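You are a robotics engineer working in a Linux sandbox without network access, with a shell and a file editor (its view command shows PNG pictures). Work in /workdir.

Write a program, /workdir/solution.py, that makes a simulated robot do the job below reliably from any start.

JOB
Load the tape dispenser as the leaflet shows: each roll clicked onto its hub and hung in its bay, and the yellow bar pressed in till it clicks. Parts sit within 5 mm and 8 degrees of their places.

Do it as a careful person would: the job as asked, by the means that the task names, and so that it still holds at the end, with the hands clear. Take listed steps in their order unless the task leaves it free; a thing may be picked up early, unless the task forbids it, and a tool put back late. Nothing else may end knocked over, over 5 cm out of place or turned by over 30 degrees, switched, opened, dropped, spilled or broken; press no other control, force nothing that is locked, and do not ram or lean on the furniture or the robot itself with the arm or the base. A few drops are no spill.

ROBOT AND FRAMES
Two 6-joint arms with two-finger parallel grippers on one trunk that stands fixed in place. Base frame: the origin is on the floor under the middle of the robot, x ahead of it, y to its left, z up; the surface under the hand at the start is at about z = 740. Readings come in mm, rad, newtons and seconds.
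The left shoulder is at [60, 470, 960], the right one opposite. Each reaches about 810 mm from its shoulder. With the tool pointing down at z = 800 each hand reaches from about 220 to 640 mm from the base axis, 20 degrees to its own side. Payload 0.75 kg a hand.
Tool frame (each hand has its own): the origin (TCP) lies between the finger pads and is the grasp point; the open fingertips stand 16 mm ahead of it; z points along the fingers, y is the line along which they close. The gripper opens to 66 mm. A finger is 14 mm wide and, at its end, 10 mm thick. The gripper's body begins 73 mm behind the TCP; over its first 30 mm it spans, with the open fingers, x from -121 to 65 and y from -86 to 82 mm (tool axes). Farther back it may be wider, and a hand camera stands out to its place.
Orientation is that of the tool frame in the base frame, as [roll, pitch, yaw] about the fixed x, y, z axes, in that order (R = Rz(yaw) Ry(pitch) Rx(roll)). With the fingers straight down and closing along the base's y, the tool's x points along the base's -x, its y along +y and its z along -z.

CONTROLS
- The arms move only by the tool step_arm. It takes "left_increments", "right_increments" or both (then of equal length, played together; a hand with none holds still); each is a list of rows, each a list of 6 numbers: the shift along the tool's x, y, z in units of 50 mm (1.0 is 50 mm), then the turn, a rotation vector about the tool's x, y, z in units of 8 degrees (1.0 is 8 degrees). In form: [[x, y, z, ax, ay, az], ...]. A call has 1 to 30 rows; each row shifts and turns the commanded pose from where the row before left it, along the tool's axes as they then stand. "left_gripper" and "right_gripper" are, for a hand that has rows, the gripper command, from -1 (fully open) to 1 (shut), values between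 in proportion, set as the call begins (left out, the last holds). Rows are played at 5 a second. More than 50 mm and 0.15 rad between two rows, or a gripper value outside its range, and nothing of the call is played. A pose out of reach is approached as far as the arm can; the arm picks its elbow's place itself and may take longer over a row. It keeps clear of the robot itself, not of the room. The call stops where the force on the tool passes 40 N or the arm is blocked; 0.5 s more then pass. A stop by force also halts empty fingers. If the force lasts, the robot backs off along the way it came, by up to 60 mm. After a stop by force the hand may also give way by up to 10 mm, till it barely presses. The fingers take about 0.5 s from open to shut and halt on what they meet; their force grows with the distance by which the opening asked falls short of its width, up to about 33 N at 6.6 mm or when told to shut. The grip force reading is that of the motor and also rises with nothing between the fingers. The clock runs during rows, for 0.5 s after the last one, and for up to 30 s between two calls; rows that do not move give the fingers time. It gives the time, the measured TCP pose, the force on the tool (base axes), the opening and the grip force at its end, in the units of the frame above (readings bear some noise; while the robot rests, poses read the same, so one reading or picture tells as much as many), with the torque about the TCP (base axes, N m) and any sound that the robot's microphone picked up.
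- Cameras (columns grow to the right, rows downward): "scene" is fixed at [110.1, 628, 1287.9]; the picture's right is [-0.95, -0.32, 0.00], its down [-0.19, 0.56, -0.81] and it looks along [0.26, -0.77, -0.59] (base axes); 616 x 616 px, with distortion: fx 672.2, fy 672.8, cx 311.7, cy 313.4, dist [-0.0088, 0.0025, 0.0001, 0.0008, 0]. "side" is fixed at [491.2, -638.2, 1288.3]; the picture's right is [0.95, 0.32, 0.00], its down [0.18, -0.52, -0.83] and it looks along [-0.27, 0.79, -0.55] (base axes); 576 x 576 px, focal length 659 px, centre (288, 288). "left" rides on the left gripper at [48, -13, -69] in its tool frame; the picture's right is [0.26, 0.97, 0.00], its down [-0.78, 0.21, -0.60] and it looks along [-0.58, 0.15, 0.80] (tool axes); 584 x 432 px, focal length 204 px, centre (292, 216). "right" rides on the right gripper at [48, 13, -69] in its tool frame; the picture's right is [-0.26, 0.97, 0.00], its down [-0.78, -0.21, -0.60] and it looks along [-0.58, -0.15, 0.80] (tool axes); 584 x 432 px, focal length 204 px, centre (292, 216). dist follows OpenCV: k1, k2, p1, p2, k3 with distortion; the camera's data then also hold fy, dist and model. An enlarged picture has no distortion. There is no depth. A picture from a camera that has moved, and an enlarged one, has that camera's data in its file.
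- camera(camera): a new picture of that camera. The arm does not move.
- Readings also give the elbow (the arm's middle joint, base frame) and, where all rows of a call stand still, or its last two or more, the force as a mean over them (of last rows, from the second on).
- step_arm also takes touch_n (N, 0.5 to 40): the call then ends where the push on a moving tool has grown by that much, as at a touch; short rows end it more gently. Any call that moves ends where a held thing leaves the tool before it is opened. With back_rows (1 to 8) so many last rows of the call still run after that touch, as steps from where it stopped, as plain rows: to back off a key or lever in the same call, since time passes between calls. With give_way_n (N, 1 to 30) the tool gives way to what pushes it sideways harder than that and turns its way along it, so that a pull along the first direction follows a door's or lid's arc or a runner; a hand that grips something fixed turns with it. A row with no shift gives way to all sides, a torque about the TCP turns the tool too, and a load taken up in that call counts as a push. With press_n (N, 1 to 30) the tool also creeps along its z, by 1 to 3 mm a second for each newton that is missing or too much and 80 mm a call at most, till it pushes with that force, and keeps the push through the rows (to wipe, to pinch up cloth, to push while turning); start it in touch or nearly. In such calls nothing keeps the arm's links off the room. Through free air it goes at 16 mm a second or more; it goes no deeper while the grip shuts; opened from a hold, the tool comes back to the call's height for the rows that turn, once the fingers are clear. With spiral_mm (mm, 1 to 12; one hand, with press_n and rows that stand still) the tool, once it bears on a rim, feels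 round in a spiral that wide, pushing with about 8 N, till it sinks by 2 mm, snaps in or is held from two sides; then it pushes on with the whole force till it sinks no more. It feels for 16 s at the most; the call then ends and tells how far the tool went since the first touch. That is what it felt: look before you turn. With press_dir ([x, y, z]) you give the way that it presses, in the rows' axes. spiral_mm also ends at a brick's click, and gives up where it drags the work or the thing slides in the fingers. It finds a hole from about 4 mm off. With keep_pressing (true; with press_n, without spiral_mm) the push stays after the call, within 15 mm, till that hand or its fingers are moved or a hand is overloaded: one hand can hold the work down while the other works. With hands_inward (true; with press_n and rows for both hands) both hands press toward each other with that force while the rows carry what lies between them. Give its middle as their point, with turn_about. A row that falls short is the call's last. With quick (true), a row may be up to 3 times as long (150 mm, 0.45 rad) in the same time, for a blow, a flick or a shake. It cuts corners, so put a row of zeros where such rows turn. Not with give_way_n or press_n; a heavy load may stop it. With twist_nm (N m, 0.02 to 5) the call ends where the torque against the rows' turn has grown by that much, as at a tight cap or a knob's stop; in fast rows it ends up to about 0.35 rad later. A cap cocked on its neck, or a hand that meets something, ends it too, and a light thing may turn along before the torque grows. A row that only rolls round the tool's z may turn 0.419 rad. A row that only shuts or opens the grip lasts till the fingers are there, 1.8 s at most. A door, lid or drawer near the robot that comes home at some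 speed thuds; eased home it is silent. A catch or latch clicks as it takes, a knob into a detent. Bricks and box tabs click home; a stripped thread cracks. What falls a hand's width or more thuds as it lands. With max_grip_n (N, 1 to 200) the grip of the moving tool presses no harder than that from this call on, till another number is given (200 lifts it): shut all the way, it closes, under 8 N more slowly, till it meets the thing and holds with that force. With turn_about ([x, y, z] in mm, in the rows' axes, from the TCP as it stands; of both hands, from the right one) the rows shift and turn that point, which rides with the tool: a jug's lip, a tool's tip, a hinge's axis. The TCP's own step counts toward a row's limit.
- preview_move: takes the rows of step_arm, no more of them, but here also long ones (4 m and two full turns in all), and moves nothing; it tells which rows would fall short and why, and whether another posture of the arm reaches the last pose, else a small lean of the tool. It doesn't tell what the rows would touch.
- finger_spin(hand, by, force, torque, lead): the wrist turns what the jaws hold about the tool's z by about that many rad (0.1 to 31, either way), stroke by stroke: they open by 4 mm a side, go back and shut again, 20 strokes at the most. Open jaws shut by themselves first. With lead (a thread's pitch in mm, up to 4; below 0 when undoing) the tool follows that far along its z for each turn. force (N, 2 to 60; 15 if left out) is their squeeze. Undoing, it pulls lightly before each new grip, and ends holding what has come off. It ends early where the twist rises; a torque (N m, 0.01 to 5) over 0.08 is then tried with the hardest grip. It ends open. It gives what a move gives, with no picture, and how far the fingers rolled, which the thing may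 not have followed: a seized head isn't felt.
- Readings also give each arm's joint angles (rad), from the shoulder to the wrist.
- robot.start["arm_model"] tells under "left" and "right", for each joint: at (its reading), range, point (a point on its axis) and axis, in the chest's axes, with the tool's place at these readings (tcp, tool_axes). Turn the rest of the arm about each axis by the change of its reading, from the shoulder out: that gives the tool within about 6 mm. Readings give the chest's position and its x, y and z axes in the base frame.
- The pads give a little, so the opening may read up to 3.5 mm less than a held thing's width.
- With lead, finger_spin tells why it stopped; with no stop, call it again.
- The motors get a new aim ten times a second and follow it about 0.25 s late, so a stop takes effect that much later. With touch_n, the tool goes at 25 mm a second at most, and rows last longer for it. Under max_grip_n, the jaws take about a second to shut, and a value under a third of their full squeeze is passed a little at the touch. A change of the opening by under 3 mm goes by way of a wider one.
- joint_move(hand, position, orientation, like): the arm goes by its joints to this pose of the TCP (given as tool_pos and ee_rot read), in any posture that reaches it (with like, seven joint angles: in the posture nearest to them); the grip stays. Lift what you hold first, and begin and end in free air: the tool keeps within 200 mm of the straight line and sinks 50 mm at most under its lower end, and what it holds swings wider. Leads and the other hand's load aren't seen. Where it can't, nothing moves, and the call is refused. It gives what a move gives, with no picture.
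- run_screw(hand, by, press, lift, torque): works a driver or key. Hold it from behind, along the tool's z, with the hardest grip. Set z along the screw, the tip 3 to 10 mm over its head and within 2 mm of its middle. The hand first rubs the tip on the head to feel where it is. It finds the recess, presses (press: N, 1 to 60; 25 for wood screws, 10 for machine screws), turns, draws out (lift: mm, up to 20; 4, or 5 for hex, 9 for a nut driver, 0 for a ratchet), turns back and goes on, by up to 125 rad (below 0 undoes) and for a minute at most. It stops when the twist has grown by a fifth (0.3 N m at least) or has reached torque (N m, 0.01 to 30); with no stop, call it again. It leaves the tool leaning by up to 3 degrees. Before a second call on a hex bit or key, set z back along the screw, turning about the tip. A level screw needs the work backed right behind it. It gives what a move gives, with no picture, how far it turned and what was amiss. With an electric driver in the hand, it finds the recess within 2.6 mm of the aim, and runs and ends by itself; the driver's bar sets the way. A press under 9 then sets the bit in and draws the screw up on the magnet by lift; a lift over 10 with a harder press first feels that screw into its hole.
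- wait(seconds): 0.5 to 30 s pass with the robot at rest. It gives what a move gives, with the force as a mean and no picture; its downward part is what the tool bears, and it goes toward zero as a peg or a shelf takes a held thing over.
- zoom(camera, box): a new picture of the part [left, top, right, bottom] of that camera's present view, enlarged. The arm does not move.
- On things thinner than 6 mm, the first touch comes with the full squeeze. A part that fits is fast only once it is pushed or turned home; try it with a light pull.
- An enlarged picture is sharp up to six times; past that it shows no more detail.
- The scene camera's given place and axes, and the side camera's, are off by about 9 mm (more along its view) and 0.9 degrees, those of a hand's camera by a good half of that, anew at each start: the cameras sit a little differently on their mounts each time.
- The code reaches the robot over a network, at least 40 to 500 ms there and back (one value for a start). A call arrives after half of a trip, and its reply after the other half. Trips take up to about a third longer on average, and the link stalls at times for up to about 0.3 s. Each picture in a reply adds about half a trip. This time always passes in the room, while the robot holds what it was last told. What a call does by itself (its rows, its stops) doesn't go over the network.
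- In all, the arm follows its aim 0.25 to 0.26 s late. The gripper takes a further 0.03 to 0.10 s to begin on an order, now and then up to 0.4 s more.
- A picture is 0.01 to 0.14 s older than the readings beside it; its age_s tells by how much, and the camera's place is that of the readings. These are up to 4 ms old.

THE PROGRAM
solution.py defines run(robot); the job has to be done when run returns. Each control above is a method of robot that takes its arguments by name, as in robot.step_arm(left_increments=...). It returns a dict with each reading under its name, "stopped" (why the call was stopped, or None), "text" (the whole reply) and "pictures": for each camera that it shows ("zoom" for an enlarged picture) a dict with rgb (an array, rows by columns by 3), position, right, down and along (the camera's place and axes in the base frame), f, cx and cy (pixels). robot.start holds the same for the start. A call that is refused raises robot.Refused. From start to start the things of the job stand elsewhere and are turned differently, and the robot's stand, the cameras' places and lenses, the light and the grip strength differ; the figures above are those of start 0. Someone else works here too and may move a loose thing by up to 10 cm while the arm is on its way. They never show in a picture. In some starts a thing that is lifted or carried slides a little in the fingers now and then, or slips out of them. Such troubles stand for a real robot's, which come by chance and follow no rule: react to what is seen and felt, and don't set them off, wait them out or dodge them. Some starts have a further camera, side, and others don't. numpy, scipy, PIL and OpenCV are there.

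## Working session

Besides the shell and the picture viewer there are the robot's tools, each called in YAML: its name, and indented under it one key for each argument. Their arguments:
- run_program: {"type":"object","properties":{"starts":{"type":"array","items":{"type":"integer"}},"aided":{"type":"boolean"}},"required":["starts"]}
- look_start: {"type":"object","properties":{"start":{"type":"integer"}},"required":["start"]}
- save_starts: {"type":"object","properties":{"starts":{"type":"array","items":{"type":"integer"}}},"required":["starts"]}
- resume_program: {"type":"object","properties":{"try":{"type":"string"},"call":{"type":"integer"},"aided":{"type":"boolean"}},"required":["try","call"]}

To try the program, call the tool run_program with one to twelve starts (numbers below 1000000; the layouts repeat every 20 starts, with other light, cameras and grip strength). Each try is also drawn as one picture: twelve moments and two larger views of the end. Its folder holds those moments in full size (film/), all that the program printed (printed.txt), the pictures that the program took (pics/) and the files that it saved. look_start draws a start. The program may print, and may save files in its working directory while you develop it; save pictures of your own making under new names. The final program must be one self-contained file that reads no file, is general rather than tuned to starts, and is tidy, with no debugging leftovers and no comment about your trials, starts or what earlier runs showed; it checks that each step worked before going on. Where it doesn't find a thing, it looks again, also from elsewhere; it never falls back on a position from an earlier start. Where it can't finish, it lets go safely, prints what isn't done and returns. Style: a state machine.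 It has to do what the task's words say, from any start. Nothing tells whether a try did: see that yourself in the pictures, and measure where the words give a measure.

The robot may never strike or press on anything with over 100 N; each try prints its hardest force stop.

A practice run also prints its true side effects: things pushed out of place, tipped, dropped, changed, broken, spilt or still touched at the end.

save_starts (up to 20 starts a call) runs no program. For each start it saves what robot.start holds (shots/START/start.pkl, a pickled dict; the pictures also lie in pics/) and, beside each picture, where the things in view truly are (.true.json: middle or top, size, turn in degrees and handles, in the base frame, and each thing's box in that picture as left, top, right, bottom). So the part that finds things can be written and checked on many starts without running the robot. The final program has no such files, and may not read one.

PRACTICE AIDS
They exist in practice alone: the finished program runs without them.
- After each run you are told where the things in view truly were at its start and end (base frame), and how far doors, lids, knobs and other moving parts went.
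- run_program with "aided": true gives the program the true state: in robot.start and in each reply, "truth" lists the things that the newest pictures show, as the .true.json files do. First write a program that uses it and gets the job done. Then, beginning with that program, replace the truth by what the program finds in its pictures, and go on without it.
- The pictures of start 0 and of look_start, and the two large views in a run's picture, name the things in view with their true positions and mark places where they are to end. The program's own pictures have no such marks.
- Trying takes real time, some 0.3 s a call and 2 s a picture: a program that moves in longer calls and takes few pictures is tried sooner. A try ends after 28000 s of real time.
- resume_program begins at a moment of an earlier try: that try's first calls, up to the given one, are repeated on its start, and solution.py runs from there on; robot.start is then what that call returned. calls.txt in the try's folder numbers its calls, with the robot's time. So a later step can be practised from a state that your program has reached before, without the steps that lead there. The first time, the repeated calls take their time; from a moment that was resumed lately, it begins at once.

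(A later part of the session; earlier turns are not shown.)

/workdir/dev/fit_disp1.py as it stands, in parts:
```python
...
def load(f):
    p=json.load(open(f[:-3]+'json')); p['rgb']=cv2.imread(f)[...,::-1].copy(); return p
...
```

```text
truly, parts that move: kraft snack box left lid corner flap turns from 90 (shut) to 0 (open) degrees: -0 at the start, -0 to -0 on the way, -0 at the end; kraft snack box lid lip turns from 90 (shut) to 0 (open) degrees: 12 at the start, 12 to 12 on the way, 12 at the end; kraft snack box left lid tongue turns from 36 (shut) to 0 (open) degrees: -0 at the start, -0 to -0 on the way, -0 at the end; kraft snack box right lid corner flap turns from 90 (shut) to 0 (open) degrees: -0 at the start, -0 to -0 on the way, -0 at the end; kraft snack box left lid skirt turns from 90 (shut) to 0 (open) degrees: 12 at the start, 12 to 12 on the way, 12 at the end; kraft snack box lid turns from 90 (shut) to 0 (open) degrees: -0 at the start, -0 to -0 on the way, -0 at the end; kraft snack box back wall turns from 90 (shut) to 0 (open) degrees: -0 at the start, -0 to -0 on the way, -0 at the end; kraft snack box right back corner flap turns from 90 (shut) to 0 (open) degrees: 0 at the start, 0 to 0 on the way, 0 at the end
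Setback: the left arm cannot reach that far.
The dispenser is loaded.

start 14: the program ran to its end; ended at 646 s after 393 calls; force stops 0; side effects: none; picture: runs/019_start14/film.png
truly, at the start (base frame, mm): tape dispenser middle [425.0, 6.0, 785.0], turned -86.0 degrees; narrow hub middle [515.0, 150.0, 793.0], turned -90.0 degrees; wide hub middle [515.0, -130.0, 799.0], turned -90.0 degrees; double-sided tape roll middle [385.0, 162.0, 752.0], turned -156.0 degrees; kraft tape roll middle [390.0, -220.0, 758.0], turned -90.0 degrees; tape rest bar middle [551.0, -5.0, 753.0], turned -90.0 degrees; strawberry drink middle [362.0, 279.0, 782.0], turned -20.0 degrees; mango drink middle [432.0, 279.0, 782.0], turned -20.0 degrees; mango drink middle [362.0, 347.0, 782.0], turned -90.0 degrees; strawberry drink middle [432.0, 347.0, 782.0], turned -55.0 degrees; kraft snack box lid lip middle [345.0, -322.0, 744.0], turned to 12.0 degrees (shut 90.0, open 0.0); kraft snack box left lid corner flap middle [254.0, -322.0, 743.0], turned to -0.0 degrees (shut 90.0, open 0.0); kraft snack box right lid corner flap middle [436.0, -322.0, 743.0], turned to -0.0 degrees (shut 90.0, open 0.0); mango drink middle [502.0, 347.0, 782.0], turned 15.0 degrees; kraft snack box left lid tongue middle [253.0, -358.0, 744.0], turned to -0.0 degrees (shut 36.0, open 0.0); leaflet middle [678.0, 51.0, 873.0], turned -89.0 degrees
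truly, at the end (base frame, mm): tape dispenser middle [425.0, 6.0, 785.0], turned -86.0 degrees; narrow hub middle [440.0, 45.0, 812.0], turned -176.0 degrees; wide hub middle [445.0, -23.0, 812.0], turned 5.0 degrees; double-sided tape roll middle [440.0, 44.0, 812.0], turned 4.0 degrees; kraft tape roll middle [445.0, -22.0, 812.0], turned 5.0 degrees; tape rest bar middle [361.0, 2.0, 807.0], turned -86.0 degrees; strawberry drink middle [362.0, 415.0, 782.0], turned -90.0 degrees; mango drink middle [362.0, 347.0, 782.0], turned -90.0 degrees; mango drink middle [432.0, 415.0, 782.0], turned -55.0 degrees; strawberry drink middle [432.0, 347.0, 782.0], turned -55.0 degrees; strawberry drink middle [362.0, 279.0, 782.0], turned -20.0 degrees; kraft snack box lid middle [345.0, -395.0, 740.0], turned to -0.0 degrees (shut 90.0, open 0.0); mango drink middle [432.0, 279.0, 782.0], turned -20.0 degrees; kraft snack box lid lip middle [345.0, -322.0, 744.0], turned to 12.0 degrees (shut 90.0, open 0.0); strawberry drink middle [502.0, 415.0, 782.0], turned 15.0 degrees; kraft snack box left lid skirt middle [256.0, -395.0, 743.0], turned to 12.0 degrees (shut 90.0, open 0.0)
truly, parts that move: kraft snack box lid lip turns from 90 (shut) to 0 (open) degrees: 12 at the start, 12 to 12 on the way, 12 at the end; kraft snack box left lid corner flap turns from 90 (shut) to 0 (open) degrees: -0 at the start, -0 to -0 on the way, -0 at the end; kraft snack box right lid corner flap turns from 90 (shut) to 0 (open) degrees: -0 at the start, -0 to -0 on the way, -0 at the end; kraft snack box left lid tongue turns from 36 (shut) to 0 (open) degrees: -0 at the start, -0 to -0 on the way, -0 at the end; kraft snack box lid turns from 90 (shut) to 0 (open) degrees: -0 at the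 start, -0 to -0 on the way, -0 at the end; kraft snack box left lid skirt turns from 90 (shut) to 0 (open) degrees: 12 at the start, 12 to 12 on the way, 12 at the end; kraft snack box right lid skirt turns from 90 (shut) to 0 (open) degrees: 12 at the start, 12 to 12 on the way, 12 at the end; kraft snack box back wall turns from 90 (shut) to 0 (open) degrees: -0 at the start, -0 to -0 on the way, -0 at the end
The dispenser is loaded.

start 15: the program ran to its end; ended at 648 s after 298 calls; force stops 0; side effects: none; picture: runs/019_start15/film.png
truly, at the start (base frame, mm): tape dispenser middle [494.0, 172.0, 785.0], turned -93.0 degrees; narrow hub middle [565.0, 300.0, 793.0], turned -90.0 degrees; wide hub middle [565.0, 20.0, 799.0], turned -90.0 degrees; double-sided tape roll middle [423.0, 333.0, 752.0], turned -89.0 degrees; kraft tape roll middle [440.0, -15.0, 758.0], turned -164.0 degrees; tape rest bar middle [602.0, 160.0, 753.0], turned -90.0 degrees; kraft snack box left lid corner flap middle [304.0, -172.0, 743.0], turned to -0.0 degrees (shut 90.0, open 0.0); kraft snack box lid lip middle [395.0, -172.0, 744.0], turned to 12.0 degrees (shut 90.0, open 0.0); kraft snack box left lid tongue middle [303.0, -208.0, 744.0], turned to -0.0 degrees (shut 36.0, open 0.0); kraft snack box left lid skirt middle [306.0, -245.0, 743.0], turned to 12.0 degrees (shut 90.0, open 0.0); kraft snack box lid middle [395.0, -245.0, 740.0], turned to -0.0 degrees (shut 90.0, open 0.0); kraft snack box right lid corner flap middle [486.0, -172.0, 743.0], turned to -0.0 degrees (shut 90.0, open 0.0); kraft snack box right lid tongue middle [487.0, -208.0, 744.0], turned to -0.0 degrees (shut 36.0, open 0.0); kraft snack box right lid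 skirt middle [485.0, -245.0, 743.0], turned to 12.0 degrees (shut 90.0, open 0.0); kraft snack box left back corner flap middle [311.0, -340.0, 740.0], turned to 0.0 degrees (shut 90.0, open 0.0); kraft snack box back wall middle [395.0, -336.0, 740.0], turned to -0.0 degrees (shut 90.0, open 0.0)
truly, at the end (base frame, mm): tape dispenser middle [494.0, 172.0, 785.0], turned -93.0 degrees; narrow hub middle [565.0, 300.0, 793.0], turned -90.0 degrees; wide hub middle [565.0, 20.0, 799.0], turned -90.0 degrees; double-sided tape roll middle [423.0, 333.0, 752.0], turned -89.0 degrees; kraft tape roll middle [440.0, -15.0, 758.0], turned -164.0 degrees; tape rest bar middle [618.0, 196.0, 749.0], turned -91.0 degrees; kraft snack box left back tongue middle [280.0, -386.0, 750.0], turned to -0.0 degrees (shut 65.0, open 0.0); kraft snack box left wall middle [297.0, -425.0, 747.0], turned to 12.0 degrees (shut 90.0, open 0.0); kraft snack box left front tongue middle [280.0, -464.0, 750.0], turned to -0.0 degrees (shut 65.0, open 0.0); kraft snack box middle [395.0, -425.0, 740.0], turned 0.0 degrees; kraft snack box left back corner flap middle [311.0, -340.0, 740.0], turned to 0.0 degrees (shut 90.0, open 0.0); kraft snack box back wall middle [395.0, -336.0, 740.0], turned to -0.0 degrees (shut 90.0, open 0.0); kraft snack box left front corner flap middle [299.0, -511.0, 747.0], turned to -0.0 degrees (shut 90.0, open 0.0); strawberry drink middle [412.0, 429.0, 782.0], turned -20.0 degrees; kraft snack box front wall middle [395.0, -513.0, 747.0], turned to 12.0 degrees (shut 90.0, open 0.0); mango drink middle [412.0, 497.0, 782.0], turned -90.0 degrees
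truly, parts that move: kraft snack box left lid corner flap turns from 90 (shut) to 0 (open) degrees: -0 at the start, -0 to -0 on the way, -0 at the end; kraft snack box lid lip turns from 90 (shut) to 0 (open) degrees: 12 at the start, 12 to 12 on the way, 12 at the end; kraft snack box left lid tongue turns from 36 (shut) to 0 (open) degrees: -0 at the start, -0 to -0 on the way, -0 at the end; kraft snack box left lid skirt turns from 90 (shut) to 0 (open) degrees: 12 at the start, 12 to 12 on the way, 12 at the end; kraft snack box lid turns from 90 (shut) to 0 (open) degrees: -0 at the start, -0 to -0 on the way, -0 at the end; kraft snack box right lid corner flap turns from 90 (shut) to 0 (open) degrees: -0 at the start, -0 to -0 on the way, -0 at the end; kraft snack box right lid tongue turns from 36 (shut) to 0 (open) degrees: -0 at the start, -0 to -0 on the way, -0 at the end; kraft snack box right lid skirt turns from 90 (shut) to 0 (open) degrees: 12 at the start, 12 to 12 on the way, 12 at the end
Setback: the bar slipped from the left hand.
Setback: something is in the way of the left hand.
Setback: something is in the way of the left hand.
Setback: the left arm cannot reach that far.
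Setback: the left arm cannot reach that far.
Setback: the left arm cannot reach that far.
Setback: the left arm cannot reach that far.
Setback: the left arm cannot reach that far.
Setback: the left arm cannot reach that far.
Setback: the left arm cannot reach that far.
Setback: the left arm cannot reach that far.
Setback: the left arm cannot reach that far.
Setback: the left arm cannot reach that far.
Setback: the left arm cannot reach that far.
Setback: the left arm cannot reach that far.
Setback: the left arm cannot reach that far.
Setback: the left arm cannot reach that far.
Not done: the bar is not pressed in; the white roll is not hung; the kraft roll is not hung.

start 16: the program ran to its end; ended at 355 s after 177 calls; force stops 0; side effects: tape narrow hub is still touched; tape narrow roll is still touched; picture: runs/019_start16/film.png
truly, at the start (base frame, mm): tape dispenser middle [354.0, 62.0, 785.0], turned -89.0 degrees; narrow hub middle [465.0, 200.0, 793.0], turned -90.0 degrees; wide hub middle [465.0, -80.0, 799.0], turned -90.0 degrees; double-sided tape roll middle [343.0, 220.0, 752.0], turned -6.0 degrees; kraft tape roll middle [327.0, -95.0, 758.0], turned -32.0 degrees; tape rest bar middle [485.0, 74.0, 753.0], turned -97.0 degrees; kraft snack box right lid corner flap middle [386.0, -272.0, 743.0], turned to -0.0 degrees (shut 90.0, open 0.0); kraft snack box lid lip middle [295.0, -272.0, 744.0], turned to 12.0 degrees (shut 90.0, open 0.0); kraft snack box right lid tongue middle [387.0, -308.0, 744.0], turned to -0.0 degrees (shut 36.0, open 0.0); kraft snack box right lid skirt middle [385.0, -345.0, 743.0], turned to 12.0 degrees (shut 90.0, open 0.0); strawberry drink middle [312.0, 329.0, 782.0], turned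 -20.0 degrees; mango drink middle [382.0, 329.0, 782.0], turned -20.0 degrees; kraft snack box lid middle [295.0, -345.0, 740.0], turned to -0.0 degrees (shut 90.0, open 0.0); leaflet middle [621.0, 60.0, 873.0], turned -90.0 degrees; mango drink middle [312.0, 397.0, 782.0], turned -90.0 degrees; kraft snack box left lid skirt middle [206.0, -345.0, 743.0], turned to 12.0 degrees (shut 90.0, open 0.0)
truly, at the end (base frame, mm): tape dispenser middle [354.0, 62.0, 785.0], turned -89.0 degrees; narrow hub middle [453.0, 168.0, 932.0], turned -45.0 degrees; wide hub middle [465.0, -80.0, 799.0], turned -90.0 degrees; double-sided tape roll middle [453.0, 168.0, 934.0], turned 52.0 degrees; kraft tape roll middle [327.0, -95.0, 758.0], turned -32.0 degrees; tape rest bar middle [290.0, 61.0, 807.0], turned -90.0 degrees; leaflet middle [621.0, 60.0, 873.0], turned -90.0 degrees; mango drink middle [382.0, 329.0, 782.0], turned -20.0 degrees; strawberry drink middle [312.0, 329.0, 782.0], turned -20.0 degrees; mango drink middle [312.0, 397.0, 782.0], turned -90.0 degrees; strawberry drink middle [382.0, 397.0, 782.0], turned -55.0 degrees; mango drink middle [452.0, 397.0, 782.0], turned 15.0 degrees; strawberry drink middle [312.0, 465.0, 782.0], turned -90.0 degrees; mango drink middle [382.0, 465.0, 782.0], turned -55.0 degrees; strawberry drink middle [452.0, 465.0, 782.0], turned 15.0 degrees; kraft drinks carrier middle [355.0, 600.0, 765.0], turned -90.0 degrees
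truly, parts that move: kraft snack box right lid corner flap turns from 90 (shut) to 0 (open) degrees: -0 at the start, -0 to -0 on the way, -0 at the end; kraft snack box lid lip turns from 90 (shut) to 0 (open) degrees: 12 at the start, 12 to 12 on the way, 12 at the end; kraft snack box right lid tongue turns from 36 (shut) to 0 (open) degrees: -0 at the start, -0 to -0 on the way, -0 at the end; kraft snack box right lid skirt turns from 90 (shut) to 0 (open) degrees: 12 at the start, 12 to 12 on the way, 12 at the end; kraft snack box lid turns from 90 (shut) to 0 (open) degrees: -0 at the start, -0 to -0 on the way, -0 at the end; kraft snack box left lid skirt turns from 90 (shut) to 0 (open) degrees: 12 at the start, 12 to 12 on the way, 12 at the end; kraft snack box back wall turns from 90 (shut) to 0 (open) degrees: -0 at the start, -0 to -0 on the way, -0 at the end; kraft snack box right back corner flap turns from 90 (shut) to 0 (open) degrees: 0 at the start, 0 to 0 on the way, 0 at the end
Setback: the right arm was refused a move: it found no way there; nothing moved.
Setback: the right arm was refused a move: it found no way there; nothing moved.
Setback: the right arm was refused a move: it found no way there; nothing moved.
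Setback: the right arm was refused a move: it found no way there; nothing moved.
Setback: the right arm was refused a move: it found no way there; nothing moved.
Setback: the right arm was refused a move: it found no way there; nothing moved.
Setback: the right arm was refused a move: it found no way there; nothing moved.
Setback: the right arm was refused a move: it found no way there; nothing moved.
Setback: the right arm was refused a move: it found no way there; nothing moved.
Setback: the right arm was refused a move: it found no way there; nothing moved.
Setback: the right arm was refused a move: it found no way there; nothing moved.
Setback: the right arm was refused a move: it found no way there; nothing moved.
Setback: the right arm was refused a move: it found no way there; nothing moved.
Not done: the white roll is not hung; the kraft roll is not hung.

start 17: the program ran to its end; ended at 1895 s after 992 calls; force stops 0; side effects: tape bar is still touched; picture: runs/019_start17/film.png
truly, at the start (base frame, mm): tape dispenser middle [424.0, 110.0, 785.0], turned -90.0 degrees; narrow hub middle [515.0, 250.0, 793.0], turned -90.0 degrees; wide hub middle [515.0, -30.0, 799.0], turned -90.0 degrees; double-sided tape roll middle [382.0, 269.0, 752.0], turned 37.0 degrees; kraft tape roll middle [382.0, -51.0, 758.0], turned -144.0 degrees; tape rest bar middle [544.0, 120.0, 753.0], turned -83.0 degrees; kraft snack box lid lip middle [345.0, -222.0, 744.0], turned to 12.0 degrees (shut 90.0, open 0.0); kraft snack box left lid corner flap middle [254.0, -222.0, 743.0], turned to -0.0 degrees (shut 90.0, open 0.0); kraft snack box right lid corner flap middle [436.0, -222.0, 743.0], turned to -0.0 degrees (shut 90.0, open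 0.0); kraft snack box left lid tongue middle [253.0, -258.0, 744.0], turned to -0.0 degrees (shut 36.0, open 0.0); kraft snack box right lid tongue middle [437.0, -258.0, 744.0], turned to -0.0 degrees (shut 36.0, open 0.0); kraft snack box lid middle [345.0, -295.0, 740.0], turned to -0.0 degrees (shut 90.0, open 0.0); kraft snack box left lid skirt middle [256.0, -296.0, 743.0], turned to 12.0 degrees (shut 90.0, open 0.0); kraft snack box right lid skirt middle [434.0, -296.0, 743.0], turned to 12.0 degrees (shut 90.0, open 0.0); strawberry drink middle [362.0, 379.0, 782.0], turned -20.0 degrees; mango drink middle [432.0, 379.0, 782.0], turned -20.0 degrees
truly, at the end (base frame, mm): tape dispenser middle [426.0, 111.0, 785.0], turned -88.0 degrees; narrow hub middle [515.0, 250.0, 793.0], turned -90.0 degrees; wide hub middle [515.0, -30.0, 799.0], turned -90.0 degrees; double-sided tape roll middle [382.0, 269.0, 752.0], turned 37.0 degrees; kraft tape roll middle [382.0, -51.0, 758.0], turned -144.0 degrees; tape rest bar middle [319.0, 398.0, 1061.0], turned 178.0 degrees; strawberry drink middle [362.0, 379.0, 782.0], turned -20.0 degrees; mango drink middle [362.0, 447.0, 782.0], turned -90.0 degrees; mango drink middle [432.0, 379.0, 782.0], turned -20.0 degrees; strawberry drink middle [432.0, 447.0, 782.0], turned -55.0 degrees; strawberry drink middle [362.0, 515.0, 782.0], turned -90.0 degrees; mango drink middle [432.0, 515.0, 782.0], turned -55.0 degrees; kraft snack box back wall middle [345.0, -386.0, 740.0], turned to -0.0 degrees (shut 90.0, open 0.0); kraft snack box middle [345.0, -475.0, 740.0], turned 0.0 degrees; kraft snack box left back corner flap middle [261.0, -390.0, 740.0], turned to 0.0 degrees (shut 90.0, open 0.0); kraft snack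 box left back tongue middle [229.0, -436.0, 750.0], turned to -0.0 degrees (shut 65.0, open 0.0)
truly, parts that move: kraft snack box lid lip turns from 90 (shut) to 0 (open) degrees: 12 at the start, 12 to 12 on the way, 12 at the end; kraft snack box left lid corner flap turns from 90 (shut) to 0 (open) degrees: -0 at the start, -0 to -0 on the way, -0 at the end; kraft snack box right lid corner flap turns from 90 (shut) to 0 (open) degrees: -0 at the start, -0 to -0 on the way, -0 at the end; kraft snack box left lid tongue turns from 36 (shut) to 0 (open) degrees: -0 at the start, -0 to -0 on the way, -0 at the end; kraft snack box right lid tongue turns from 36 (shut) to 0 (open) degrees: -0 at the start, -0 to -0 on the way, -0 at the end; kraft snack box lid turns from 90 (shut) to 0 (open) degrees: -0 at the start, -0 to -0 on the way, -0 at the end; kraft snack box left lid skirt turns from 90 (shut) to 0 (open) degrees: 12 at the start, 12 to 12 on the way, 12 at the end; kraft snack box right lid skirt turns from 90 (shut) to 0 (open) degrees: 12 at the start, 12 to 12 on the way, 12 at the end
Setback: the bar is not where it was.
Setback: the right arm was stopped: stopped in row 1 (left hand): the held thing left the tool; the commanded pose is now the measured one.
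Setback: something is in the way of the left hand.
Setback: something is in the way of the left hand.
Setback: something is in the way of the left hand.
Setback: something is in the way of the left hand.
Setback: the bar has caught on an edge.
Setback: the bar has caught on an edge.
Setback: the bar has caught on an edge.
Setback: the bar has caught on an edge.
Setback: the bar is not where it was.
Setback: the bar has caught on an edge.
Setback: the bar has caught on an edge.
Setback: the bar has caught on an edge.
Setback: the bar has caught on an edge.
Setback: the bar has caught on an edge.
Setback: the bar has caught on an edge.
Setback: the left arm cannot reach that far.
Not done: the bar is not pressed in; the white roll is not hung; the kraft roll is not hung.

start 18: the program ran to its end; ended at 587 s after 353 calls; force stops 0; side effects: none; picture: runs/019_start18/film.png
truly, at the start (base frame, mm): tape dispenser middle [404.0, 62.0, 785.0], turned 86.0 degrees; narrow hub middle [515.0, 200.0, 793.0], turned -90.0 degrees; wide hub middle [515.0, -80.0, 799.0], turned -90.0 degrees; double-sided tape roll middle [405.0, 215.0, 752.0], turned -92.0 degrees; kraft tape roll middle [371.0, -94.0, 758.0], turned 104.0 degrees; tape rest bar middle [541.0, 84.0, 753.0], turned -89.0 degrees; kraft snack box lid lip middle [345.0, -272.0, 744.0], turned to 12.0 degrees (shut 90.0, open 0.0); kraft snack box right lid corner flap middle [436.0, -272.0, 743.0], turned to -0.0 degrees (shut 90.0, open 0.0); kraft snack box right lid tongue middle [437.0, -308.0, 744.0], turned to -0.0 degrees (shut 36.0, open 0.0); kraft snack box left lid corner flap middle [254.0, -272.0, 743.0], turned to -0.0 degrees (shut 90.0, open 0.0); kraft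 snack box lid middle [345.0, -345.0, 740.0], turned to -0.0 degrees (shut 90.0, open 0.0); kraft snack box left lid tongue middle [253.0, -308.0, 744.0], turned to -0.0 degrees (shut 36.0, open 0.0); kraft snack box right lid skirt middle [434.0, -346.0, 743.0], turned to 12.0 degrees (shut 90.0, open 0.0); strawberry drink middle [362.0, 329.0, 782.0], turned -20.0 degrees; kraft snack box left lid skirt middle [256.0, -346.0, 743.0], turned to 12.0 degrees (shut 90.0, open 0.0); mango drink middle [432.0, 329.0, 782.0], turned -20.0 degrees
truly, at the end (base frame, mm): tape dispenser middle [404.0, 62.0, 785.0], turned 86.0 degrees; narrow hub middle [384.0, 26.0, 812.0], turned 176.0 degrees; wide hub middle [388.0, 94.0, 812.0], turned 176.0 degrees; double-sided tape roll middle [384.0, 27.0, 812.0], turned -4.0 degrees; kraft tape roll middle [388.0, 92.0, 812.0], turned -4.0 degrees; tape rest bar middle [468.0, 57.0, 807.0], turned -94.0 degrees; mango drink middle [362.0, 397.0, 782.0], turned -90.0 degrees; strawberry drink middle [362.0, 329.0, 782.0], turned -20.0 degrees; strawberry drink middle [362.0, 465.0, 782.0], turned -90.0 degrees; strawberry drink middle [432.0, 397.0, 782.0], turned -55.0 degrees; mango drink middle [432.0, 329.0, 782.0], turned -20.0 degrees; mango drink middle [432.0, 465.0, 782.0], turned -55.0 degrees; kraft snack box back wall middle [345.0, -436.0, 740.0], turned to -0.0 degrees (shut 90.0, open 0.0); kraft snack box lid middle [345.0, -345.0, 740.0], turned to -0.0 degrees (shut 90.0, open 0.0); mango drink middle [502.0, 397.0, 782.0], turned 15.0 degrees; kraft snack box left lid skirt middle [256.0, -346.0, 743.0], turned to 12.0 degrees (shut 90.0, open 0.0)
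truly, parts that move: kraft snack box lid lip turns from 90 (shut) to 0 (open) degrees: 12 at the start, 12 to 12 on the way, 12 at the end; kraft snack box right lid corner flap turns from 90 (shut) to 0 (open) degrees: -0 at the start, -0 to -0 on the way, -0 at the end; kraft snack box right lid tongue turns from 36 (shut) to 0 (open) degrees: -0 at the start, -0 to -0 on the way, -0 at the end; kraft snack box left lid corner flap turns from 90 (shut) to 0 (open) degrees: -0 at the start, -0 to -0 on the way, -0 at the end; kraft snack box lid turns from 90 (shut) to 0 (open) degrees: -0 at the start, -0 to -0 on the way, -0 at the end; kraft snack box left lid tongue turns from 36 (shut) to 0 (open) degrees: -0 at the start, -0 to -0 on the way, -0 at the end; kraft snack box right lid skirt turns from 90 (shut) to 0 (open) degrees: 12 at the start, 12 to 12 on the way, 12 at the end; kraft snack box left lid skirt turns from 90 (shut) to 0 (open) degrees: 12 at the start, 12 to 12 on the way, 12 at the end
The dispenser is loaded.

start 19: the program ran to its end; ended at 626 s after 330 calls; force stops 0; side effects: none; picture: runs/019_start19/film.png
truly, at the start (base frame, mm): tape dispenser middle [372.0, -34.0, 785.0], turned -84.0 degrees; narrow hub middle [465.0, 100.0, 793.0], turned -90.0 degrees; wide hub middle [465.0, -180.0, 799.0], turned -90.0 degrees; double-sided tape roll middle [328.0, 131.0, 752.0], turned -87.0 degrees; kraft tape roll middle [354.0, -195.0, 758.0], turned -91.0 degrees; tape rest bar middle [499.0, -49.0, 753.0], turned -89.0 degrees; mango drink middle [382.0, 229.0, 782.0], turned -20.0 degrees; strawberry drink middle [312.0, 229.0, 782.0], turned -20.0 degrees; strawberry drink middle [382.0,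 297.0, 782.0], turned -55.0 degrees; mango drink middle [312.0, 297.0, 782.0], turned -90.0 degrees; mango drink middle [452.0, 297.0, 782.0], turned 15.0 degrees; leaflet middle [632.0, -59.0, 873.0], turned -90.0 degrees; mango drink middle [382.0, 365.0, 782.0], turned -55.0 degrees; strawberry drink middle [312.0, 365.0, 782.0], turned -90.0 degrees; kraft snack box lid lip middle [295.0, -372.0, 744.0], turned to 12.0 degrees (shut 90.0, open 0.0); kraft snack box right lid corner flap middle [386.0, -372.0, 743.0], turned to -0.0 degrees (shut 90.0, open 0.0)
truly, at the end (base frame, mm): tape dispenser middle [372.0, -34.0, 785.0], turned -84.0 degrees; narrow hub middle [386.0, 5.0, 812.0], turned -174.0 degrees; wide hub middle [394.0, -63.0, 812.0], turned 6.0 degrees; double-sided tape roll middle [386.0, 4.0, 812.0], turned -174.0 degrees; kraft tape roll middle [394.0, -61.0, 812.0], turned 6.0 degrees; tape rest bar middle [308.0, -41.0, 807.0], turned 96.0 degrees; strawberry drink middle [312.0, 365.0, 782.0], turned -90.0 degrees; mango drink middle [382.0, 365.0, 782.0], turned -55.0 degrees; mango drink middle [312.0, 297.0, 782.0], turned -90.0 degrees; strawberry drink middle [382.0, 297.0, 782.0], turned -55.0 degrees; strawberry drink middle [452.0, 365.0, 782.0], turned 15.0 degrees; kraft snack box right lid tongue middle [388.0, -408.0, 744.0], turned to -0.0 degrees (shut 36.0, open 0.0); kraft snack box lid lip middle [295.0, -372.0, 744.0], turned to 12.0 degrees (shut 90.0, open 0.0); kraft snack box right lid corner flap middle [386.0, -372.0, 743.0], turned to -0.0 degrees (shut 90.0, open 0.0); kraft snack box right lid skirt middle [385.0, -445.0, 743.0], turned to 12.0 degrees (shut 90.0, open 0.0); kraft drinks carrier middle [355.0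, 500.0, 765.0], turned -90.0 degrees
truly, parts that move: kraft snack box lid lip turns from 90 (shut) to 0 (open) degrees: 12 at the start, 12 to 12 on the way, 12 at the end; kraft snack box right lid corner flap turns from 90 (shut) to 0 (open) degrees: -0 at the start, -0 to -0 on the way, -0 at the end; kraft snack box right lid tongue turns from 36 (shut) to 0 (open) degrees: -0 at the start, -0 to -0 on the way, -0 at the end; kraft snack box right lid skirt turns from 90 (shut) to 0 (open) degrees: 12 at the start, 12 to 12 on the way, 12 at the end; kraft snack box lid turns from 90 (shut) to 0 (open) degrees: -0 at the start, -0 to -0 on the way, -0 at the end; kraft snack box left lid tongue turns from 36 (shut) to 0 (open) degrees: -0 at the start, -0 to -0 on the way, -0 at the end; kraft snack box left lid corner flap turns from 90 (shut) to 0 (open) degrees: -0 at the start, -0 to -0 on the way, -0 at the end; kraft snack box left lid skirt turns from 90 (shut) to 0 (open) degrees: 12 at the start, 12 to 12 on the way, 12 at the end
The dispenser is loaded.
```

```bash
cd /workdir
cat > tools/f.sh <<'E'
#!/bin/bash
# f.sh RUN from to [keep 'is' pattern]
grep -v "stops so far" /workdir/runs/$1/log.txt | sed -E 's/ +/ /g; s/ sd \[.*//' | awk -v a=$2 -v b=$3 -v k="${4:-NONE}" '$1>=a && $1<=b && ($2!="is" || $0~k) && $2!="cpu"' | cut -c1-${W:-170} | head -${N:-50}
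E
chmod +x tools/f.sh; for s in 8 11 16; do n=$(grep -m1 "refused" runs/019_start$s/log.txt | cut -d' ' -f1); tools/f.sh 019_start$s $((n-5)) $n; python - <<E
import pickle,numpy as np
L=pickle.load(open('/workdir/runs/019_start$s/log.pkl','rb')); c=[e for e in L if e[0]=='call' and e[2] not in('zoom','camera') and e[1]<$n][-1]
print({k:v for k,v in c[4].items() if 'joint' in k or 'pos' in k})
E
sed -n "$((n-1)),$((n+2))p" runs/019_start$s/calls.txt | cut -c1-420; done
```

```text
143 step l [ 0.6 5.5 13.3] miss [-1. -0.4 -1. 0.1 -0.2 -0.1] F [-0.5 -1.3 -4. ] 23.8
144 step l [ 0.4 4.3 17.1] miss [-0.5 -0.3 0.1 -0.1 0. -0.3] F [-0.9 0.5 -4.7] 23.8
145 track r white reel True e0.70 c0.48 sh0.97 su2 [-0.6 -1.9 -2. -1.4 1.5 0. ]
145 plan 0.93 0 [0.18]
145 plan 0.78 0 [0.64]
145 STATE hang_reel
147 travel l 2 calls [-0.24, -0.23, 1.76, -0.0, 1.62, -0.24] miss [ 0.5 -20.1 1.6 1.1 0.1 -7. ] tool [ 322.5 405.3 1084.9]
147 plan 0.78 0 [0.64]
148 SETBACK hang_reel the right arm was refused a move: it found no way there; nothing moved
148 STATE recover
{'left_tool_pos': [337.3, 400.9, 1085.3], 'left_joint angles': [0.244, -0.251, 0.0, 1.758, -0.002, 1.618, 0.251], 'right_tool_pos': [473.4, -4.7, 950.1], 'right_joint angles': [0.536, 0.873, 0.0, 1.096, 1.47, 1.264, -0.361], 'chest position': [0.0, 0.0, 959.9]}
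147 315.7 s wait
148 318.9 s step_arm
149 321.6 s joint_move
150 322.9 s wait
167 step l [ 1.8 0.6 18.5] miss [-0.6 -0.4 2.2 -0.2 -0. -0.1] F [ 0.6 -0.5 -2.7] 23.5
168 track r white reel True e0.65 c0.58 sh0.89 su1 [-0.1 -1.3 2.3 0.2 0.6 0.1]
168 plan 0.98 0 [-0.0]
168 plan 0.76 0 [0.72]
168 STATE hang_reel
170 travel l 2 calls [-0.24, -0.23, 1.76, -0.0, 1.62, -0.24] miss [ -2.4 -12.5 4.5 0.2 -0.3 0.1] tool [ 330.2 400.8 1079.9]
170 plan 0.76 0 [0.72]
172 SETBACK hang_reel the right arm was refused a move: it found no way there; nothing moved
172 STATE recover
{'left_tool_pos': [337.5, 399.9, 1082.1], 'left_joint angles': [0.248, -0.244, 0.0, 1.761, 0.0, 1.618, 0.244], 'right_tool_pos': [317.9, 165.8, 965.7], 'right_joint angles': [1.19, 0.723, 0.0, 1.473, 0.031, -0.606, -1.59], 'chest position': [-0.2, 0.1, 960.1]}
171 313.5 s joint_move
172 314.9 s step_arm
173 316.4 s step_arm
174 318.0 s step_arm
149 step l [-0.2 0.8 12.9] miss [-0.2 0.4 0.4 0.1 0. -0.1] F [-7.6 5.6 -3.6] 23.5
150 track r white reel True e0.67 c0.48 sh1.00 su2 [ 3.3 1.1 -0. 0.3 -1.3 -0. ]
150 plan 0.98 0 [0.0]
150 plan 0.26 0 [0.9]
150 STATE hand_over
151 track r white reel True e0.64 c0.62 sh0.99 su20 [-1.3 -0.8 0.7 0.4 0.6 -0. ]
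151 plan 0.98 0 [-0.0]
151 plan 0.69 0 [342.23, -63.67, 900.0, 1.57, 0.27, 4.0, -4.0]
153 travel l 2 calls [-0.24, -0.23, 1.76, -0.0, 1.62, -0.24] miss [ 0.9 -17.8 8.3 2.4 -0.2 1.2] tool [ 324.4 407.9 1080.5]
154 SETBACK hand_over the right arm was refused a move: it found no way there; nothing moved
154 STATE recover
{'left_tool_pos': [336.7, 401.6, 1082.6], 'left_joint angles': [0.244, -0.25, 0.0, 1.765, -0.002, 1.618, 0.244], 'right_tool_pos': [428.9, 127.1, 929.2], 'right_joint angles': [1.025, 0.855, 0.0, 1.379, 0.037, -0.672, -1.627], 'chest position': [0.0, -0.0, 960.0]}
153 328.6 s wait
154 331.1 s step_arm
155 333.2 s step_arm
156 335.4 s step_arm
```

```bash
cd /workdir; N=45 tools/f.sh 019_start12 0 45 | cut -c1-120; ls runs/019_start12/ov | head -40 | tr '\n' ' '
```

```text
0 STATE begin
0 fingers l True e0.88 c0.81 su3 [ 2.3 -5.1 -1.7 -0.3 0.1 0.1]
0 fingers r True e0.87 c0.53 su4 [ 3.3 6.1 3.2 0.2 -0.1 -0. ]
0 STATE survey
2 travel l 2 calls [-0.24, -0.23, 1.76, -0.0, 1.62, -0.24] miss [ -1.3 -19.4 -0. 1.6 -1.5 -1.4] tool [ 338. 400.5 1085.6
4 travel r 2 calls [0.96, 0.4, 0.95, -0.01, 1.59, 0.96] miss [ 4.2 -0.7 4.1 -4.4 -0.3 -6.1] tool [ 348. -55.4 1080.4]
6 fit e0.81 c0.68 sh0.60
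6 detect r dispenser True su1 [324.4 68.7 740. -0. 0. -2.9]
7 fit e0.75 c0.88 sh1.00
7 detect r narrow hub True su2 [472.5 193.2 765. -0. 0. -0.1]
8 fit e0.82 c0.63 sh0.73
8 detect r white roll True su3 [365.5 226.8 740. 0.1 0. -0. ]
9 fit e0.78 c0.92 sh1.00
9 detect r wide hub True su1 [468.6 -87.2 765. 0. 0. -0. ]
10 fit e0.84 c0.40 sh1.00
10 detect r kraft roll True su2 [ 347.7 -117.7 740. -0.1 -0. 0. ]
11 fit e0.62 c0.34 sh0.68
12 fit e0.61 c0.32 sh0.67
13 fit e0.46 c-0.00 sh1.00
13 detect r bar False su-1 
13 STATE survey
15 travel r 2 calls [0.24, -0.23, 1.76, 0.0, 1.62, 0.24] miss [ -0.8 -17.6 -2.2 2. -0.1 3.4] tool [ 340.7 -402.7 1084.1]
17 travel l 2 calls [-0.9, 0.33, 1.02, 0.0, 1.79, -0.9] miss [-2.9 -1.9 6. -1.5 -2.8 4.7] tool [ 334.7 118.4 1089.9]
19 track l dispenser True e0.80 c0.79 sh0.96 su7 [-28.4 -7.8 3.2 -2.3 3. 0.1]
20 track l narrow hub True e0.73 c0.95 sh1.00 su1 [-0.4 0.4 0.6 -0. 0.1 -0. ]
21 track l white roll True e0.82 c0.73 sh1.00 su4 [ 0.7 1.5 -2.1 -0. 0.1 0.1]
22 track l wide hub True e0.76 c0.89 sh1.00 su5 [-0.9 1.2 -0.3 0.1 0.1 -0. ]
23 track l kraft roll True e0.83 c0.47 sh0.95 su4 [-0.1 0.3 -0.8 -0.2 0. 0.1]
24 fit e0.54 c0.07 sh0.65
25 fit e0.43 c0.13 sh0.53
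26 fit e0.55 c0.15 sh0.81
26 detect l bar False su-1 
26 STATE survey
28 travel l 2 calls [-0.24, -0.23, 1.76, -0.0, 1.62, -0.24] miss [ 0.3 -4.7 -1.3 0.4 -0.2 -4.7] tool [ 344.1 403.5 1086.
30 travel r 2 calls [0.93, 0.35, 1.02, 0.02, 1.59, 0.93] miss [ 3.5 -2.7 7.3 3. -3.4 -2.9] tool [ 347.6 -70.7 1080.5]
32 track r dispenser True e0.81 c0.75 sh0.65 su0 [ 0.2 0.7 -0.7 -0. 0.1 0. ]
33 track r narrow hub True e0.74 c0.89 sh0.94 su1 [-0.6 -1.4 1.2 -0.1 0.1 -0. ]
34 track r white roll True e0.82 c0.56 sh0.78 su4 [-0. 0.8 -1.8 0.1 0. -0.1]
35 track r wide hub True e0.79 c0.92 sh1.00 su1 [-0.7 -0.4 0.8 0. 0. -0. ]
36 track r kraft roll True e0.84 c0.36 sh1.00 su2 [ 0.1 -0.5 -1.3 -0.1 -0.1 0. ]
37 fit e0.60 c-0.02 sh1.00
38 fit e0.51 c0.06 sh1.00
39 fit e0.52 c0.07 sh0.77
39 detect r bar False su-1 
39 STATE survey
006.jpg 007.jpg 008.jpg 009.jpg 010.jpg 011.jpg 012.jpg 013.jpg 019.jpg 020.jpg 021.jpg 022.jpg 023.jpg 024.jpg 025.jpg 026.jpg 032.jpg 033.jpg 034.jpg 035.jpg 036.jpg 037.jpg 038.jpg 039.jpg 045.jpg 046.jpg 047.jpg 048.jpg 049.jpg 050.jpg 051.jpg 052.jpg 058.jpg 059.jpg 060.jpg 061.jpg 062.jpg 063.jpg 069.jpg 070.jpg 
```

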